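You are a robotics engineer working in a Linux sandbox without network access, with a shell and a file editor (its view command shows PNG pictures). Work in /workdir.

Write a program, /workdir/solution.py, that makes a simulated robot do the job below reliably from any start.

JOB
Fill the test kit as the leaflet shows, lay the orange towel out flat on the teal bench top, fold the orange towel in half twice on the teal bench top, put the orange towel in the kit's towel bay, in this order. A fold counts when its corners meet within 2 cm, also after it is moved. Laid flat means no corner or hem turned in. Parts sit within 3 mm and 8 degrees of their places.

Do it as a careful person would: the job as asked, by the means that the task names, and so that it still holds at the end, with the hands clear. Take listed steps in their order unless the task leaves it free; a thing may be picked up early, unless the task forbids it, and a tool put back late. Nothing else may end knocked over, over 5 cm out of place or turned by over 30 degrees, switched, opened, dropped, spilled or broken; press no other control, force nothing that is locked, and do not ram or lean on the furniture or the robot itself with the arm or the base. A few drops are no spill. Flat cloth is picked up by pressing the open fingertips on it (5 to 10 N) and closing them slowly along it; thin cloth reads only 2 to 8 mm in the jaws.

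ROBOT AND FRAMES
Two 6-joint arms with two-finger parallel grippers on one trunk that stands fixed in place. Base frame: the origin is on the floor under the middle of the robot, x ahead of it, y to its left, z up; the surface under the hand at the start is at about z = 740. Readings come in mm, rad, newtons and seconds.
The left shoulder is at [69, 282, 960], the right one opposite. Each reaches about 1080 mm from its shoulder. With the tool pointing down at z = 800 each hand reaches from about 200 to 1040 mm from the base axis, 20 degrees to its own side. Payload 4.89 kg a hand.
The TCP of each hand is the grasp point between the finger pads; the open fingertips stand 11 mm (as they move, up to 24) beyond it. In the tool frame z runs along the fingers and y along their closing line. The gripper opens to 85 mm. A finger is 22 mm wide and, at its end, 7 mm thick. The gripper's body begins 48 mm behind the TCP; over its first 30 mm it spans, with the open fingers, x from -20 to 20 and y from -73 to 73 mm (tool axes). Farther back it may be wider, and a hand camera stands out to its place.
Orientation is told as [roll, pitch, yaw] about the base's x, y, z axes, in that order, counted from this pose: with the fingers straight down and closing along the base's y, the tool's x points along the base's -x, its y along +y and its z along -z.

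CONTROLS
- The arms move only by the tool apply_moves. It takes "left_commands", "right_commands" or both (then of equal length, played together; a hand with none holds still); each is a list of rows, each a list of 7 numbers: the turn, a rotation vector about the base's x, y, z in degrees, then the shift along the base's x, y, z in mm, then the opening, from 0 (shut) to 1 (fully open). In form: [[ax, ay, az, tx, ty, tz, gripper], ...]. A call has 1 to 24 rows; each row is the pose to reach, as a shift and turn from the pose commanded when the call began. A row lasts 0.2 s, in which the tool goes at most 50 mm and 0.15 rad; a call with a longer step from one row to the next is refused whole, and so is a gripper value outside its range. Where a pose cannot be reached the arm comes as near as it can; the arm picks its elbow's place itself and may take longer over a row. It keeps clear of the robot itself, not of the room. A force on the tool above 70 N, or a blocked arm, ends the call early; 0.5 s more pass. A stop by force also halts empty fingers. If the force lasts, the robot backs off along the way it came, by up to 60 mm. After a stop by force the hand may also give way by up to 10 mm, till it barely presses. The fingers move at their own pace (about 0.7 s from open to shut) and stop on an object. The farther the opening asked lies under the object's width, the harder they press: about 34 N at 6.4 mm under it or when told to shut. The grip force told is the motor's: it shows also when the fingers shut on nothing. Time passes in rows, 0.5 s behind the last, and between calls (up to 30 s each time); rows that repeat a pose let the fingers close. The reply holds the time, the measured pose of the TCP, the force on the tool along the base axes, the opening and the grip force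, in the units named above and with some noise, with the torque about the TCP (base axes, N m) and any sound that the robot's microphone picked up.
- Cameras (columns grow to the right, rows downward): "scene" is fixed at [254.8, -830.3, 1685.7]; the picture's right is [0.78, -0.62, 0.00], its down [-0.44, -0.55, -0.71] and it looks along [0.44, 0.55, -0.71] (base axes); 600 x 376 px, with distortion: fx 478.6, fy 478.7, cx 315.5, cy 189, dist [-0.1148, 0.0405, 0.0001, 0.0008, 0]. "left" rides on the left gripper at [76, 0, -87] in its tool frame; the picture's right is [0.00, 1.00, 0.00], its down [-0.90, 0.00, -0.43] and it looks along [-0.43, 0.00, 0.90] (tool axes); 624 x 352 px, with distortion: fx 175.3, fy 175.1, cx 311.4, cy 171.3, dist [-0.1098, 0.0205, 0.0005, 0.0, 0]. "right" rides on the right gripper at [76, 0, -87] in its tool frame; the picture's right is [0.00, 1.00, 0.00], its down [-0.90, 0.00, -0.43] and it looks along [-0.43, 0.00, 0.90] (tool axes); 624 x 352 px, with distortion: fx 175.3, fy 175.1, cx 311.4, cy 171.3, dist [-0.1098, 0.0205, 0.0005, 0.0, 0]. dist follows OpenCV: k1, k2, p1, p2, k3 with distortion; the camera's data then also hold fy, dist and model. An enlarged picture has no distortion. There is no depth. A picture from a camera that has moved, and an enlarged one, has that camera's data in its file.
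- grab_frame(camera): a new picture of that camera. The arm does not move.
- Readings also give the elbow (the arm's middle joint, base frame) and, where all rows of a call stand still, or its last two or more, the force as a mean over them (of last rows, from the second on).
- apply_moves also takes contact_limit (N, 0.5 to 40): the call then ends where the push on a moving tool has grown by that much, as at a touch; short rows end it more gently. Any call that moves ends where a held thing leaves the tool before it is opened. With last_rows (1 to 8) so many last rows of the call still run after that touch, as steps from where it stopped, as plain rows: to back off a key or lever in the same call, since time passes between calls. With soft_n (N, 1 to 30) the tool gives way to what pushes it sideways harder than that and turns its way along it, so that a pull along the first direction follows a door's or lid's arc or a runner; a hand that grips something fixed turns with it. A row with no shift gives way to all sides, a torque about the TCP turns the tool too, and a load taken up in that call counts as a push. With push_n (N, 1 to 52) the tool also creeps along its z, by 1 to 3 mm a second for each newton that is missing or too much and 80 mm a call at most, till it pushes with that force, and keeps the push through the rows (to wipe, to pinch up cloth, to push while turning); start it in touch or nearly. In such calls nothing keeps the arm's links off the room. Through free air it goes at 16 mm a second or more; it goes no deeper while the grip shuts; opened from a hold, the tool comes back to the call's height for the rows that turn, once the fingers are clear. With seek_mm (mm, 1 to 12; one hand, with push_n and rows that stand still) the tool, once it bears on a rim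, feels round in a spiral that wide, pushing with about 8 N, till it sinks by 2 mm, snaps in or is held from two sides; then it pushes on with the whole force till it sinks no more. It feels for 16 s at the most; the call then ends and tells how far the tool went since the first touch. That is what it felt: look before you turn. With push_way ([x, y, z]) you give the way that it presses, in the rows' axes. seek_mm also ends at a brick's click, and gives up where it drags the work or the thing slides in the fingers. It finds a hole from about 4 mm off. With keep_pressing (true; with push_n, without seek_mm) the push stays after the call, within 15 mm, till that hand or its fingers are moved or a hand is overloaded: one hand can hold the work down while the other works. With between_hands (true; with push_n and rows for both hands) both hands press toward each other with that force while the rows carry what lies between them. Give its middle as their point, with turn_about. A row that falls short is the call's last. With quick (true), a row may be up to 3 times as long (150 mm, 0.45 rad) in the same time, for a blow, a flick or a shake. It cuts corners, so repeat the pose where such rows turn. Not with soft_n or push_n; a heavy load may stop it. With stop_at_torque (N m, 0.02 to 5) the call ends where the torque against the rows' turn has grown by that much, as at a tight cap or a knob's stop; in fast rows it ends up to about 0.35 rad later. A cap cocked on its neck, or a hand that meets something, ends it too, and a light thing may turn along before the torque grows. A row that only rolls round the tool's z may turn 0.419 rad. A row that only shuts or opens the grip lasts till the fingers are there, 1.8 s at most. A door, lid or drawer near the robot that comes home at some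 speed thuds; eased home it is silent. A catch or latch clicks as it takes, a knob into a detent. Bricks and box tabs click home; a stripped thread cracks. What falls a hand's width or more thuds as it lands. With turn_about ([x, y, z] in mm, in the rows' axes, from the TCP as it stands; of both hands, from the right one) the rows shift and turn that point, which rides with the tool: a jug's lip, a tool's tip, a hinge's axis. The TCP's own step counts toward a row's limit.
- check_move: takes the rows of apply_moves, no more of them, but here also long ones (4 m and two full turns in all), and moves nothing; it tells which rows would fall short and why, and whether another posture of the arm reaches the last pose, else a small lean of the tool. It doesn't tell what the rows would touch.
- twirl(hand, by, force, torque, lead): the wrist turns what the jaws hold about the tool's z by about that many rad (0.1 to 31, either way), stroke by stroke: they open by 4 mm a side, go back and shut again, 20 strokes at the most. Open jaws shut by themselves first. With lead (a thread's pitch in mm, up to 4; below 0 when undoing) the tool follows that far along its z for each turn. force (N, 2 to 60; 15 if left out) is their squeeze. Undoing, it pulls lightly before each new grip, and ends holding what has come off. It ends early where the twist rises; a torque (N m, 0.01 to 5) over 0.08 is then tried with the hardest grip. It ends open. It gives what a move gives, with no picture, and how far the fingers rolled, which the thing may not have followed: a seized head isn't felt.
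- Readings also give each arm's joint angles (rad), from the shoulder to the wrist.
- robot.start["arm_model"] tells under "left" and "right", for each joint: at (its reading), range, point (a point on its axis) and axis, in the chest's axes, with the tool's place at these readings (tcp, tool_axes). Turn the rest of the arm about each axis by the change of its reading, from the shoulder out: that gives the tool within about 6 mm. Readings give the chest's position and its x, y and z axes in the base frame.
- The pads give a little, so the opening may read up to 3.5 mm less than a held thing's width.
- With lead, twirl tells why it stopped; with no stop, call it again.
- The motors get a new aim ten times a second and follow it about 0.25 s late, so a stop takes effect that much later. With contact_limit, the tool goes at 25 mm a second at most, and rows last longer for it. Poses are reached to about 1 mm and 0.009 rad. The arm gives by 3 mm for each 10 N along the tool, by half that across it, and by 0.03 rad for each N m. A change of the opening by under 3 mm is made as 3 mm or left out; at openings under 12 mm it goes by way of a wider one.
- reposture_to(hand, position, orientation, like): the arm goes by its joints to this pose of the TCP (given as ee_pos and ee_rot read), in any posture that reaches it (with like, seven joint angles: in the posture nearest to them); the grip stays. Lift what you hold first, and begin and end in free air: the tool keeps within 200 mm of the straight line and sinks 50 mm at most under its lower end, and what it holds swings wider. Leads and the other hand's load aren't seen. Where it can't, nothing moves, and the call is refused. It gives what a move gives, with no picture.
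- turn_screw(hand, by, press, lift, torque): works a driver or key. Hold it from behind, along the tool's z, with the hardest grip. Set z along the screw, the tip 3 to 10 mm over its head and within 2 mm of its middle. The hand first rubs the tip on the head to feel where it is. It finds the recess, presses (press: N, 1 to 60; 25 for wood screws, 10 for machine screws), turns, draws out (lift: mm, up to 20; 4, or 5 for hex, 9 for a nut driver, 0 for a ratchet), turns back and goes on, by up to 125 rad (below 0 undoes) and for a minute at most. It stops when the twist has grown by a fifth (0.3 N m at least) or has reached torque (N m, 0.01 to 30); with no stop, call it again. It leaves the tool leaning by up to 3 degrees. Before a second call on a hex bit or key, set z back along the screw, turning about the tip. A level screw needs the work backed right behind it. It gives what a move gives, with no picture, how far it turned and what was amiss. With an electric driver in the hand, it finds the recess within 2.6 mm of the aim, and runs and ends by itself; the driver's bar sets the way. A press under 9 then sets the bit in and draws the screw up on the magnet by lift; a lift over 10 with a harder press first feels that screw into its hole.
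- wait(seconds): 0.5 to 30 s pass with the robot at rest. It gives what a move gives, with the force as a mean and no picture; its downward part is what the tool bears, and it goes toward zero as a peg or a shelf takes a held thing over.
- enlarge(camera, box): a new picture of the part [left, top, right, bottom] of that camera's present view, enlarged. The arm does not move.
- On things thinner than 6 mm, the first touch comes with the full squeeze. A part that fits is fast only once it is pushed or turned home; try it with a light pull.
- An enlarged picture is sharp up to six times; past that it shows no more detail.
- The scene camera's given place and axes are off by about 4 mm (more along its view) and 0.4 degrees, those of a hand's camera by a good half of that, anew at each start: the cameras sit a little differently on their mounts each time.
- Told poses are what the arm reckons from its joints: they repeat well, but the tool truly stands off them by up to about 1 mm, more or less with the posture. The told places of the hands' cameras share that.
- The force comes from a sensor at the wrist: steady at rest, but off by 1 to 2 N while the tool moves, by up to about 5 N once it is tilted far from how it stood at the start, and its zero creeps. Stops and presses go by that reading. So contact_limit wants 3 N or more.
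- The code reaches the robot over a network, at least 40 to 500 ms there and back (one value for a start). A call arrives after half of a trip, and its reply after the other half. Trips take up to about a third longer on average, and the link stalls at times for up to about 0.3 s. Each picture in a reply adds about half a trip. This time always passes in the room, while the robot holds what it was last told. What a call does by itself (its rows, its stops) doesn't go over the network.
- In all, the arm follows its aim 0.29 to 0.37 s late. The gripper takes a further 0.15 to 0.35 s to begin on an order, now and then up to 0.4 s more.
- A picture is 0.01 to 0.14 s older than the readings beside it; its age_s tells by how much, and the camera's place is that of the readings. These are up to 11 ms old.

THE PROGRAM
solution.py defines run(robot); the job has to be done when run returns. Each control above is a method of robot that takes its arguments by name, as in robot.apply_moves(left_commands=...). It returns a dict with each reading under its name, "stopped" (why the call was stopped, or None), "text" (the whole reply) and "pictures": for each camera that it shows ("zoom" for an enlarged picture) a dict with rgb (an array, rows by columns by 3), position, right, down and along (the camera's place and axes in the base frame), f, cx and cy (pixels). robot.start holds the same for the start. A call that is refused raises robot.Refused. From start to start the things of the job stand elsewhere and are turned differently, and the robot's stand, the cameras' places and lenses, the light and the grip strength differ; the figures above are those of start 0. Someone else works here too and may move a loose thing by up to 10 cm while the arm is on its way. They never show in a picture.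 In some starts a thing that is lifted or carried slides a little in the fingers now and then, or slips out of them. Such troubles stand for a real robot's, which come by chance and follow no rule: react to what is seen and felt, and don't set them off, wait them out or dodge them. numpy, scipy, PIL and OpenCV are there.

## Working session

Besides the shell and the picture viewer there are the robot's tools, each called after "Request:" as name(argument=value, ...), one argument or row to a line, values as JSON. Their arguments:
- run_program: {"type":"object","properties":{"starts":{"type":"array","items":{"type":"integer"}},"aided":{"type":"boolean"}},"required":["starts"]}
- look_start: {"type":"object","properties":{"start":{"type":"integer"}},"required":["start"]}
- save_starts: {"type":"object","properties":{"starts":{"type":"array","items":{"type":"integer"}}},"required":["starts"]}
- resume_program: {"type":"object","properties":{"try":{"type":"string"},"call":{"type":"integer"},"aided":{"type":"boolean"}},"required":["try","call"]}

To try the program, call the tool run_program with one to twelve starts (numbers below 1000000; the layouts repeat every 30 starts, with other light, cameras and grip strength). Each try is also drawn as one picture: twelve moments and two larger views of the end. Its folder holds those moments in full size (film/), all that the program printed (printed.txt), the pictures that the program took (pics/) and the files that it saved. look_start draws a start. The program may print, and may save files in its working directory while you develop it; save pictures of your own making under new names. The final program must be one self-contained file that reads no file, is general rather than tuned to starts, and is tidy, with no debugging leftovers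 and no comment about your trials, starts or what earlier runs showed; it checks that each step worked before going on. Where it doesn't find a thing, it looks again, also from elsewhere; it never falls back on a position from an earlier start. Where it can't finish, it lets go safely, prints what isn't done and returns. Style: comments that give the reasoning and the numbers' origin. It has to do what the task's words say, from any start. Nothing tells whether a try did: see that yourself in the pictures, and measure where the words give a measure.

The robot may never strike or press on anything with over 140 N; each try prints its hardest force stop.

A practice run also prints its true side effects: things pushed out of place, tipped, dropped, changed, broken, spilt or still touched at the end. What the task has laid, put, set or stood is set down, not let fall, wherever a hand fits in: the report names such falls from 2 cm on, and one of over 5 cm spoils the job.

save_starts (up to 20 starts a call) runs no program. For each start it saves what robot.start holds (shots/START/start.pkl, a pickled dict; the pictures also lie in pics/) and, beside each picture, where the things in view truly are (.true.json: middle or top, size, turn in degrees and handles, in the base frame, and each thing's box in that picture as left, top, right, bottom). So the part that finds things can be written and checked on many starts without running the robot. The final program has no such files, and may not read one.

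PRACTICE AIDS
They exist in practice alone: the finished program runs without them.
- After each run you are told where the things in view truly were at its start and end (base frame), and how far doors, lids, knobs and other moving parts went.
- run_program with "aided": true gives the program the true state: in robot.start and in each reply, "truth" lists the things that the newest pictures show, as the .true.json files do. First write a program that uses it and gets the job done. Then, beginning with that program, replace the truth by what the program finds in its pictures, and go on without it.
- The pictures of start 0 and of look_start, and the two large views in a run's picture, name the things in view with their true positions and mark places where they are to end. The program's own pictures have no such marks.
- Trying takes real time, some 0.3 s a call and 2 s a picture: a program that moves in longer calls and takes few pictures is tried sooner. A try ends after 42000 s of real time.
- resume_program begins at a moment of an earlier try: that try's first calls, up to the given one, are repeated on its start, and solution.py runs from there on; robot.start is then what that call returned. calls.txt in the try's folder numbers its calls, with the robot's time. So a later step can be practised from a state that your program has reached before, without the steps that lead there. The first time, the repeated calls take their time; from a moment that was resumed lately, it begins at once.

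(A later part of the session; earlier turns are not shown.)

View /workdir/out/a.png

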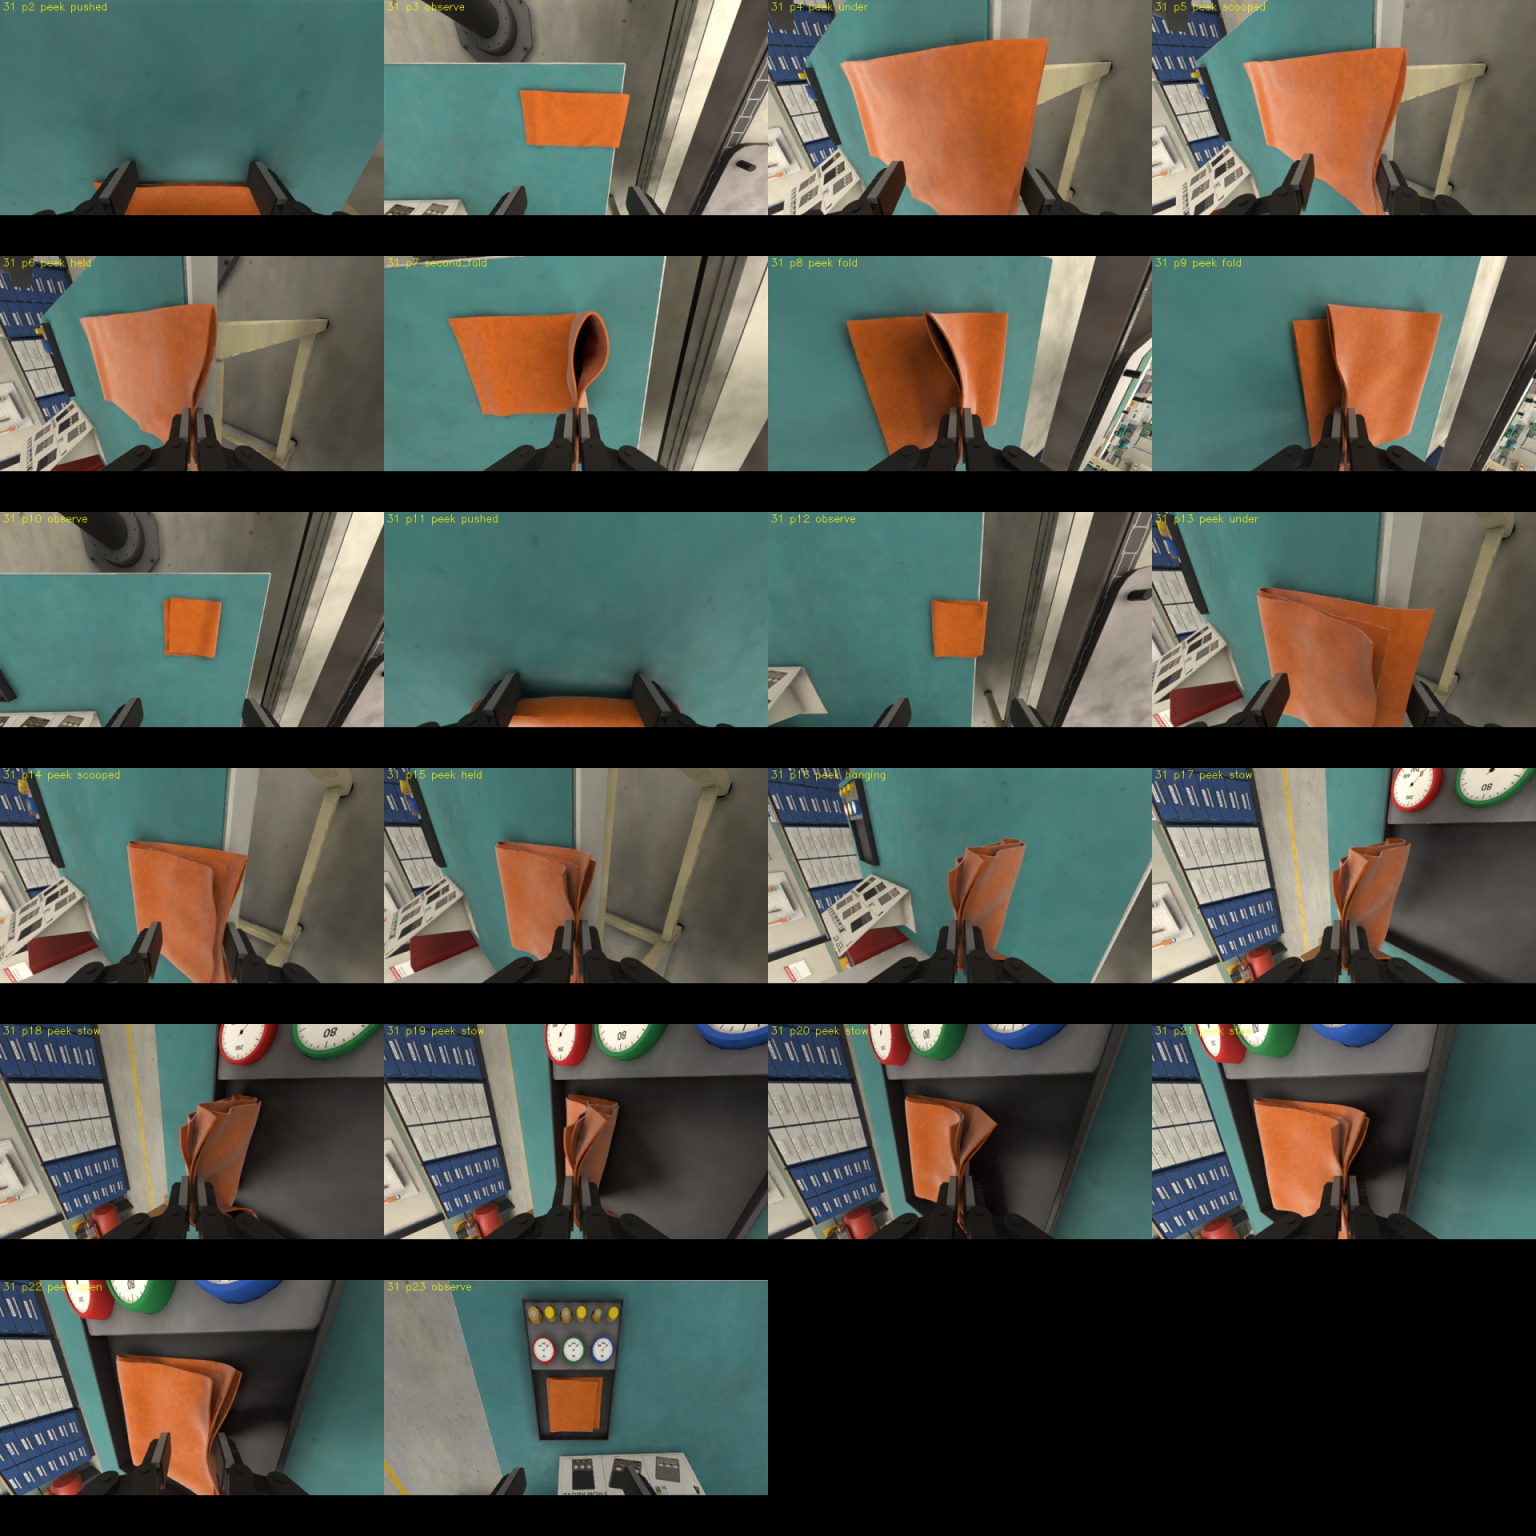

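```bash
cd /workdir
for s in 50 51; do echo == $s; sed -n '1,/^observe/p' runs/018_start$s/log.txt | cut -c1-170 | head -42; done
```

```text
== 50
variant 8 fold 50.0
  #1 t1.6 r6 n5 L[479.6, 470.6, 1080.0] F[0.6, -0.6, -0.7] w85.3  
calibrate 
  #2 t2.9 r9 n3 R[539.5, -249.7, 1130.5] F[0.3, 0.6, -0.6] w85.3  
  #3 pic0 right [[602, 315, 741], [641, 255, 772], [460, 253, 741], [425, 397, 741]] open 0.41 top 787.0
  #4 t5.5 r19 n8 R[457.3, -295.2, 874.5] F[0.3, -0.1, 0.8] w85.3  
  #5 t6.6 r24 n2 R[457.5, -295.2, 874.3] F[1.0, 0.4, 0.3] w85.3  
  #6 pic1 right [[602, 315, 741], [641, 255, 772], [460, 253, 741], [425, 397, 741]] open 0.41 top 787.0
  #7 t9.1 r32 n9 R[457.4, -294.9, 874.5] F[0.7, -0.1, -0.1] w85.3  
  #8 pic2 right [[602, 315, 741], [641, 255, 772], [460, 253, 741], [425, 397, 741]] open 0.41 top 787.0
approach red 
survey red 
  #9 t12.5 r44 n12 R[637.7, -4.8, 1130.3] F[0.5, 0.2, -0.5] w85.3  
  #10 pic3 right [[602, 315, 741], [641, 255, 772], [460, 253, 741], [425, 397, 741]] open 0.41 top 787.0
  #11 t14.7 r53 n7 R[581.3, -117.3, 844.4] F[0.5, 0.1, 0.4] w64.0  
  #12 pic4 right [[602, 315, 741], [641, 255, 772], [460, 253, 741], [425, 397, 741]] open 0.41 top 787.0
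approach -> ('red', [580.6, -116.7], np.float64(310.0))
take ('red', [580.6, -116.7], np.float64(310.0)) 54.0 
  #13 t16.3 r59 n4 R[580.5, -117.0, 799.5] F[0.1, 0.5, 0.4] w64.5  
  #14 t17.8 r63 n1 contact_limit=5 R[580.6, -117.0, 777.1] F[0.2, 0.0, 0.2] w64.5  
  #15 t19.9 r71 n1 R[580.5, -117.0, 777.2] F[0.4, -0.2, 0.3] w51.3  
take -> 37.25
aim_at_pocket ('red', [580.6, -116.7], np.float64(310.0)) 0 -120.0 37.25 
  #16 t24.7 r95 n23 R[465.8, -394.6, 830.4] F[0.3, 0.6, 0.0] w28.1 stopped in row 22 (right hand): the held thing left the tool; the commanded pose is now the measured on
aim_at_pocket -> False
  #17 t26.4 r100 n2 R[465.4, -394.6, 880.5] F[0.2, 0.3, -1.0] w84.8  
  #18 pic5 right [[602, 315, 741], [641, 255, 772], [460, 253, 741], [425, 397, 741]] open 0.41 top 787.0
approach red 
survey red 
  #19 t29.9 r110 n14 R[636.6, -5.4, 1130.3] F[0.1, -0.1, -0.5] w84.8  
  #20 pic6 right [[602, 315, 741], [641, 255, 772], [460, 253, 741], [425, 397, 741]] open 0.41 top 787.0
  #21 t32.5 r120 n4 R[717.7, -114.4, 1129.9] F[0.2, 0.0, -0.2] w84.8  
  #22 pic7 right [[602, 315, 741], [641, 255, 772], [460, 253, 741], [425, 397, 741]] open 0.41 top 787.0
  #23 t35.8 r131 n8 R[608.2, 164.0, 1130.1] F[-0.1, 0.3, -0.6] w84.8  
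  #24 pic8 right [[602, 315, 741], [641, 255, 772], [460, 253, 741], [425, 397, 741]] open 0.41 top 787.0
  #25 t38.3 r139 n8 R[719.6, 161.3, 997.0] F[-0.1, 0.4, 0.0] w64.0  right hand out of reach, approached as far as the arm can: row 4 (row 4: joint 3 at its end (1 is at t
  #26 pic9 right [[602, 315, 741], [641, 255, 772], [460, 253, 741], [425, 397, 741]] open 0.41 top 787.0
survey red 
  #27 t40.4 r146 n6 R[637.4, -6.1, 1129.1] F[0.4, 0.3, -0.1] w84.8  
  #28 pic10 right [[602, 315, 741], [641, 255, 772], [460, 253, 741], [425, 397, 741]] open 0.41 top 787.0
  #29 t42.1 r152 n4 R[717.9, -115.2, 1129.7] F[0.2, 0.2, -0.1] w84.8  
  #30 pic11 right [[602, 315, 741], [641, 255, 772], [460, 253, 741], [425, 397, 741]] open 0.41 top 787.0
== 51
variant 9 fold 70.0
  #1 t1.8 r6 n6 L[480.0, 470.0, 1079.5] F[0.3, 0.1, -0.4] w85.2  
calibrate 
  #2 t3.1 r10 n3 R[539.9, -250.3, 1130.1] F[-0.3, 0.2, 0.0] w85.2  
  #3 pic0 right [[645, 312, 741], [699, 249, 743], [484, 272, 741], [598, 368, 747]] open 0.31 top 803.0
  #4 t5.7 r19 n8 R[508.9, -296.5, 873.7] F[-0.4, 0.1, 1.0] w85.2  
  #5 t6.8 r23 n2 R[509.0, -296.5, 873.7] F[-0.8, -0.4, 0.7] w85.2  
  #6 pic1 right [[645, 312, 741], [699, 249, 743], [484, 272, 741], [598, 368, 747]] open 0.31 top 803.0
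  #7 t9.3 r32 n9 R[508.9, -296.4, 873.7] F[-0.5, 0.4, 0.1] w85.2  
  #8 pic2 right [[645, 312, 741], [699, 249, 743], [484, 272, 741], [598, 368, 747]] open 0.31 top 803.0
approach red 
survey red 
  #9 t13.5 r47 n12 R[687.6, -5.2, 1129.6] F[-0.5, 0.2, 0.6] w85.2  
  #10 pic3 right [[645, 312, 741], [699, 249, 743], [484, 272, 741], [598, 368, 747]] open 0.31 top 803.0
  #11 t16.0 r57 n4 R[767.9, -113.7, 1130.0] F[0.1, -0.3, 0.3] w85.2  
  #12 pic4 right [[645, 312, 741], [699, 249, 743], [484, 272, 741], [598, 368, 747]] open 0.31 top 803.0
  #13 t19.3 r67 n8 R[671.8, 123.9, 1128.7] F[0.1, 0.2, -0.2] w85.2  right hand out of reach, approached as far as the arm can: row 8 (row 8: joint 3 at its end (1 is at t
  #14 pic5 right [[645, 312, 741], [699, 249, 743], [484, 272, 741], [598, 368, 747]] open 0.31 top 803.0
  #15 t23.1 r81 n10 R[687.6, -293.1, 1129.9] F[0.1, -0.1, 0.4] w85.2  
  #16 pic6 right [[645, 312, 741], [699, 249, 743], [484, 272, 741], [598, 368, 747]] open 0.31 top 803.0
observe 
```

```bash
cd /workdir; sed -n '1,/^observe/p' runs/018_start46/log.txt | grep -n "coupling" | head -3; sed -n '1,/^observe/p' runs/018_start46/log.txt | sed -n '/approach coupling/,$p' | cut -c1-190 | head -90; tail -12 runs/018_start51/log.txt | cut -c1-200
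```

```text
146:approach coupling 
149:approach -> ('coupling', [615.1, -172.7], None)
150:take ('coupling', [615.1, -172.7], None) -54.0 
approach coupling 
  #83 t140.0 r537 n6 R[615.6, -172.8, 844.8] F[-0.1, -1.1, -1.0] w32.0  
  #84 pic22 right [[589, 204, 741], [652, 159, 744], [440, 160, 741], [393, 281, 741]] open 0.43 top 785.0
approach -> ('coupling', [615.1, -172.7], None)
take ('coupling', [615.1, -172.7], None) -54.0 
  #85 t141.9 r544 n2 R[615.6, -172.6, 809.2] F[0.5, -0.7, 0.1] w32.0  
  #86 t143.8 r550 n1 contact_limit=5 R[615.6, -172.8, 787.1] F[0.1, -0.3, 0.1] w32.0  
  #87 t145.3 r556 n1 R[615.6, -172.8, 787.3] F[0.3, -0.4, 0.3] w19.1  
take -> 47.05
aim_at_pocket ('coupling', [615.1, -172.7], None) 6 -54.0 47.05 
  #88 t147.3 r564 n10 R[543.5, -294.1, 840.3] F[0.9, -0.5, -0.6] w0.0 stopped in row 6 (right hand): the held thing left the tool; the commanded pose is now the measured one 
aim_at_pocket -> False
  #89 t149.1 r570 n1 R[542.9, -294.2, 880.0] F[0.4, -0.9, -0.2] w85.3  
  #90 pic23 right [[589, 204, 741], [652, 159, 744], [440, 160, 741], [393, 281, 741]] open 0.43 top 785.0
approach coupling 
survey coupling 
  #91 t152.4 r581 n8 R[636.5, -105.3, 1130.1] F[0.0, -0.8, -0.9] w85.3  
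  #92 pic24 right [[589, 204, 741], [652, 159, 744], [440, 160, 741], [393, 281, 741]] open 0.43 top 785.0
  #93 t155.4 r591 n7 R[627.4, -199.8, 844.8] F[0.6, -0.8, -0.2] w31.7  
  #94 pic25 right [[589, 204, 741], [652, 159, 744], [440, 160, 741], [393, 281, 741]] open 0.43 top 785.0
approach -> ('coupling', [620.7, -201.9], None)
take ('coupling', [620.7, -201.9], None) -54.0 
  #95 t157.8 r598 n4 R[620.6, -202.5, 809.0] F[0.8, 0.0, 0.2] w31.7  
  #96 t159.6 r604 n1 contact_limit=5 R[620.8, -202.5, 787.6] F[0.5, 0.0, 0.2] w31.7  
  #97 t161.4 r610 n1 R[620.8, -202.5, 787.7] F[0.3, 0.0, -0.1] w0.0  
  #98 t163.2 r616 n1 R[620.8, -202.5, 787.7] F[0.4, -0.2, -0.3] w33.8  
  #99 t164.6 r620 n2 R[620.4, -202.4, 845.0] F[0.3, -0.8, -0.5] w33.8  
approach coupling 
  #100 t166.4 r625 n1 R[620.4, -202.3, 845.4] F[0.6, -0.8, -1.0] w31.0  
  #101 pic26 right [[589, 204, 741], [652, 159, 744], [440, 160, 741], [393, 281, 741]] open 0.43 top 785.0
approach -> ('coupling', [622.2, -194.8], None)
take ('coupling', [622.2, -194.8], None) -54.0 
  #102 t168.1 r632 n1 R[621.6, -195.1, 809.1] F[0.6, -0.2, -1.0] w31.0  
  #103 t169.9 r638 n1 contact_limit=5 R[621.5, -195.1, 787.5] F[0.3, -1.1, 0.6] w31.0  
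  #104 t171.7 r644 n1 R[621.5, -195.1, 787.7] F[0.2, -1.2, 0.4] w0.0  
  #105 t173.5 r649 n1 R[621.5, -195.1, 787.7] F[0.3, -1.3, 0.5] w33.8  
  #106 t174.9 r654 n2 R[621.5, -195.3, 845.2] F[0.8, 0.0, -0.5] w33.8  
approach coupling 
  #107 t176.7 r659 n1 R[621.6, -195.3, 845.4] F[0.1, -0.2, -1.2] w31.0  
  #108 pic27 right [[589, 204, 741], [652, 159, 744], [440, 160, 741], [393, 281, 741]] open 0.43 top 785.0
approach -> ('coupling', [622.3, -194.1], None)
take ('coupling', [622.3, -194.1], None) -54.0 
  #109 t178.5 r666 n1 R[621.9, -195.1, 809.2] F[0.5, -1.1, 0.2] w31.0  
  #110 t180.3 r671 n1 contact_limit=5 R[621.6, -194.9, 787.0] F[1.1, -1.0, -0.4] w31.0  
  #111 t182.2 r677 n1 R[621.7, -194.9, 787.1] F[1.0, -0.9, -0.4] w0.0  
  #112 t183.9 r682 n1 R[621.7, -194.9, 787.1] F[1.0, -0.8, -0.3] w33.8  
  #113 t185.4 r687 n2 R[621.9, -194.7, 845.0] F[-0.1, -0.9, -1.0] w33.8  
approach coupling 
  #114 t187.2 r692 n1 R[621.9, -194.6, 844.9] F[0.2, -0.5, -1.0] w31.0  
  #115 pic28 right [[589, 204, 741], [652, 159, 744], [440, 160, 741], [393, 281, 741]] open 0.43 top 785.0
approach -> ('coupling', [622.3, -194.1], None)
take ('coupling', [622.3, -194.1], None) -54.0 
  #116 t189.0 r699 n1 R[622.0, -194.4, 809.2] F[-0.1, -0.2, -1.0] w31.0  
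  #117 t190.9 r705 n1 contact_limit=5 R[621.9, -194.5, 787.1] F[0.2, -0.6, 0.3] w31.0  
  #118 t192.6 r711 n1 R[621.9, -194.5, 787.2] F[0.4, -0.8, -0.1] w0.0  
  #119 t194.4 r716 n1 R[621.9, -194.5, 787.2] F[0.3, -0.7, 0.0] w33.8  
  #120 t195.8 r720 n2 R[621.9, -194.5, 845.1] F[0.8, -0.6, -1.0] w33.8  
approach coupling 
  #121 t197.6 r724 n1 R[622.0, -194.4, 844.9] F[0.6, -0.7, -1.0] w31.0  
  #122 pic29 right [[589, 204, 741], [652, 159, 744], [440, 160, 741], [393, 281, 741]] open 0.43 top 785.0
approach -> ('coupling', [622.1, -193.8], None)
take ('coupling', [622.1, -193.8], None) -54.0 
  #123 t199.3 r729 n1 R[621.7, -194.3, 809.1] F[0.9, -0.8, 0.5] w31.0  
  #124 t201.1 r734 n1 contact_limit=5 R[621.7, -194.1, 787.1] F[0.7, -0.6, 0.1] w31.0  
  #125 t202.7 r739 n1 R[621.7, -194.1, 787.3] F[0.6, -0.8, 0.2] w0.0  
  #126 t204.3 r743 n1 R[621.7, -194.1, 787.3] F[0.5, -0.5, 0.0] w33.8  
  #127 t205.7 r747 n2 R[621.6, -194.2, 845.5] F[0.4, 0.1, -0.7] w33.8  
approach coupling 
  #128 t207.5 r753 n1 R[621.7, -194.1, 845.2] F[0.0, 0.0, -0.6] w31.0  
  #129 pic30 right [[589, 204, 741], [652, 159, 744], [440, 160, 741], [393, 281, 741]] open 0.43 top 785.0
approach -> ('coupling', [622.0, -193.8], None)
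take ('coupling', [622.0, -193.8], None) -54.0 
  #130 t209.3 r758 n1 R[621.9, -193.9, 809.5] F[0.0, -0.5, -0.8] w31.0  
  #131 t211.2 r764 n1 contact_limit=5 R[621.8, -193.9, 787.0] F[0.5, -1.0, -0.8] w31.0  
  #132 t212.8 r769 n1 R[621.8, -193.9, 787.2] F[0.3, -1.2, -0.7] w0.0  
  #133 t214.6 r774 n1 R[621.8, -193.9, 787.2] F[0.4, -1.1, -0.6] w33.8  
  #134 t216.0 r778 n2 R[621.4, -193.8, 845.3] F[0.3, 0.3, -1.3] w33.8  
approach coupling 
  #135 t217.8 r783 n1 R[621.4, -193.7, 845.1] F[0.8, -1.1, -0.5] w31.0  
  #136 pic31 right [[589, 204, 741], [652, 159, 744], [440, 160, 741], [393, 281, 741]] open 0.43 top 785.0
approach -> ('coupling', [622.1, -193.9], None)
take ('coupling', [622.1, -193.9], None) -54.0 
  #137 t219.5 r789 n1 R[622.1, -194.5, 809.0] F[0.6, -0.7, 0.0] w31.0  
  #138 t221.4 r794 n1 contact_limit=5 R[622.1, -194.6, 786.9] F[0.3, -0.6, 0.0] w31.0  
  #139 t223.2 r800 n1 R[622.0, -194.6, 786.9] F[0.1, -0.5, 0.4] w0.0  
  #140 t224.9 r804 n1 R[622.0, -194.6, 787.0] F[0.3, -0.7, 0.2] w33.8  
  #141 t226.3 r808 n2 R[622.1, -194.5, 844.7] F[0.2, -0.8, -0.5] w33.8  
approach coupling 
  #142 t228.2 r813 n1 R[622.1, -194.5, 844.8] F[0.2, -1.0, -1.1] w31.0  
  #143 pic32 right [[589, 204, 741], [652, 159, 744], [440, 160, 741], [393, 281, 741]] open 0.43 top 785.0
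Traceback (most recent call last):
  File "solution.py", line 1297, in run
    sh,q=see(); hist.append(round(float(sh.share),2))
         ~~~^^
  File "solution.py", line 1284, in see
    sh=T.observe(); q=Quad(sh)
  File "solution.py", line 1260, in g
    r=f(self,*a,**k); SPY.tag=old
  File "solution.py", line 968, in observe
    raise Unfinished("the towel is not to be seen")
<run_path>.Unfinished: the towel is not to be seen
```

```bash
cd /workdir && wc -l src/*.py dev/*.py && cat src/10_motion.py
```

```text
   138 src/10_motion.py
   131 src/20_vision.py
   236 src/30_kit_vision.py
   206 src/40_kit.py
   163 src/50_towel_vision.py
   388 src/60_towel.py
   337 dev/60_towel_old.py
    46 dev/base.py
     6 dev/build.py
    21 dev/cam.py
    13 dev/cols.py
    20 dev/dims.py
    42 dev/fitcase.py
    59 dev/harness.py
    20 dev/kin.py
  1262 dev/lib.py
    22 dev/main_kit.py
    56 dev/mock.py
    55 dev/mock2.py
    13 dev/mont.py
     8 dev/pk.py
    18 dev/rs.py
    40 dev/seq.py
    14 dev/sf.py
    16 dev/sg.py
    26 dev/sheet.py
    13 dev/sq.py
    11 dev/states.py
    16 dev/t1.py
    14 dev/t10.py
    27 dev/t11.py
    12 dev/t2.py
    16 dev/t3.py
    18 dev/t4.py
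     9 dev/t5.py
    11 dev/t6.py
    12 dev/t7.py
    10 dev/t8.py
    13 dev/t9.py
    21 dev/x0.py
    18 dev/x1.py
    27 dev/x10.py
    12 dev/x11.py
    36 dev/x2.py
    23 dev/x3.py
    37 dev/x4.py
    41 dev/x5.py
    45 dev/x6.py
    48 dev/x7.py
    49 dev/x8.py
    19 dev/x9.py
  3914 total
import cv2
import numpy as np
from scipy import ndimage
from scipy.optimize import least_squares
from scipy.spatial.transform import Rotation

HANDS = ("left", "right")
BENCH = 740.0                          # height of the bench top
FULL_OPENING = 85.0
TOOL_DOWN = np.diag([-1.0, 1.0, -1.0])  # tool axes at roll = pitch = yaw = 0
UP = np.array([0.0, 0.0, 1.0])


class Unfinished(Exception):
    """A step could not be brought about; the text says which."""


def facing(yaw=0.0, pitch=0.0, roll=0.0):
    """Tool axes for angles in degrees."""
    return Rotation.from_euler("xyz", [roll, pitch, yaw], degrees=True).as_matrix() @ TOOL_DOWN


def heading(angle):
    return np.array([np.cos(np.radians(angle)), np.sin(np.radians(angle))])


def angle_of(vector):
    return float(np.degrees(np.arctan2(vector[1], vector[0])))


def wrapped(angle, period=360.0):
    return (angle + period / 2) % period - period / 2


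def turned(points, angle):
    c, s = heading(angle)
    return np.asarray(points, float) @ np.array([[c, s], [-s, c]])


def unit(vector):
    return vector / max(np.linalg.norm(vector), 1e-9)


def at(xy, z):
    """Ground-plan points lifted to a height."""
    xy = np.asarray(xy, float)[..., :2]
    return np.concatenate([xy, np.broadcast_to(z, xy.shape[:-1])[..., None]], -1)


def tip_length(opening):
    """How far the fingertips stand beyond the TCP: they swing on 57 mm links, 24 mm out when shut."""
    return np.sqrt(57.15 ** 2 - (opening / 2 - 5) ** 2) - 32.9


class Arms:
    """Moves in absolute poses. A goal is (position, axes, opening in mm); None keeps a value."""

    def __init__(self, robot):
        self.robot = robot
        self.reply = robot.start
        self.aim = {h: (self.position(h), self.axes(h)) for h in HANDS}
        self.opening = {h: 0.0 if self.reply[h + "_grip_force"] > 5 else min(self.width(h), FULL_OPENING)
                        for h in HANDS}

    def position(self, hand):
        return np.array(self.reply[hand + "_ee_pos"], float)

    def axes(self, hand):
        return Rotation.from_euler("xyz", self.reply[hand + "_ee_rot"]).as_matrix() @ TOOL_DOWN

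    def yaw(self, hand):
        return angle_of(self.aim[hand][1][:, 1]) - 90.0

    def width(self, hand):
        return self.reply[hand + "_grip_width"]

    def force(self, hand):
        return np.array(self.reply.get(hand + "_mean force", self.reply[hand + "_force"]), float)

    def move(self, step=48.0, options=None, **goals):
        """Goes through the goals in straight lines, the hands in step. Returns why it stopped, or None."""
        goals = {h: g if isinstance(g, list) else [g] for h, g in goals.items()}
        now = {h: (*self.aim[h], self.opening[h]) for h in goals}
        paths = {h: [] for h in goals}
        for leg in zip(*goals.values()):
            ends = {h: tuple(old if new is None else new for old, new in zip(now[h], goal))
                    for h, goal in zip(goals, leg)}
            shifts = {h: np.asarray(ends[h][0], float) - now[h][0] for h in goals}
            turns = {h: Rotation.from_matrix(ends[h][1] @ now[h][1].T).as_rotvec() for h in goals}
            count = 1
            for h in goals:
                if min(abs(now[h][1][2, 2]), abs(ends[h][1][2, 2])) > 0.7:
                    # The wrist cannot pass through a half turn, so it must turn by way of yaw 0.
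                    a, b = (wrapped(angle_of(pose[1][:, 1]) - 90.0) for pose in (now[h], ends[h]))
                    if abs(b - a) > 175 and turns[h][2] * (b - a) < 0:
                        turns[h] -= 2 * np.pi * unit(turns[h])
                # A row may turn 0.15 rad, or 0.419 rad when it does nothing but roll.
                rolls = not shifts[h].any() and np.linalg.norm(np.cross(turns[h], now[h][1][:, 2])) < 1e-4
                count = max(count, int(np.ceil(np.linalg.norm(shifts[h]) / step)),
                            int(np.ceil(np.linalg.norm(turns[h]) / (0.36 if rolls else 0.145))))
            for h in goals:
                paths[h] += [(now[h][0] + shifts[h] * part,
                              Rotation.from_rotvec(turns[h] * part).as_matrix() @ now[h][1], ends[h][2])
                             for part in np.arange(1, count + 1) / count]
                now[h] = paths[h][-1]
        return self.play(paths, options or {})

    def play(self, paths, options):
        length = len(next(iter(paths.values())))
        for first in range(0, length, 24):
            commands = {}
            for h, path in paths.items():
                position, axes = self.aim[h]
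                commands[h + "_commands"] = [
                    [*Rotation.from_matrix(a @ axes.T).as_rotvec(degrees=True).tolist(), *(p - position).tolist(),
                     float(np.clip(opening / FULL_OPENING, 0, 1))] for p, a, opening in path[first:first + 24]]
            self.reply = self.robot.apply_moves(**commands, **options)
            stopped = self.reply["stopped"]
            for h, path in paths.items():
                position, axes, self.opening[h] = path[first:first + 24][-1]
                # Stops, presses and rows that fall short leave the aim where the tool is.
                miss = np.linalg.norm(self.position(h) - position)
                if stopped or "push_n" in options or miss > 3:
                    position, axes = self.position(h), self.axes(h)
                self.aim[h] = (position, axes)
                if miss > 12 and "push_n" not in options:
                    stopped = stopped or "out of reach"
            if stopped:
                return stopped
        return None

    def grip(self, **openings):
        return self.move(**{h: (None, None, opening) for h, opening in openings.items()})

    def above(self, hand, height):
        """The point at that height straight over the hand, or its own place if that is higher."""
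        position = self.aim[hand][0]
        return at(position, max(height, position[2]))
```

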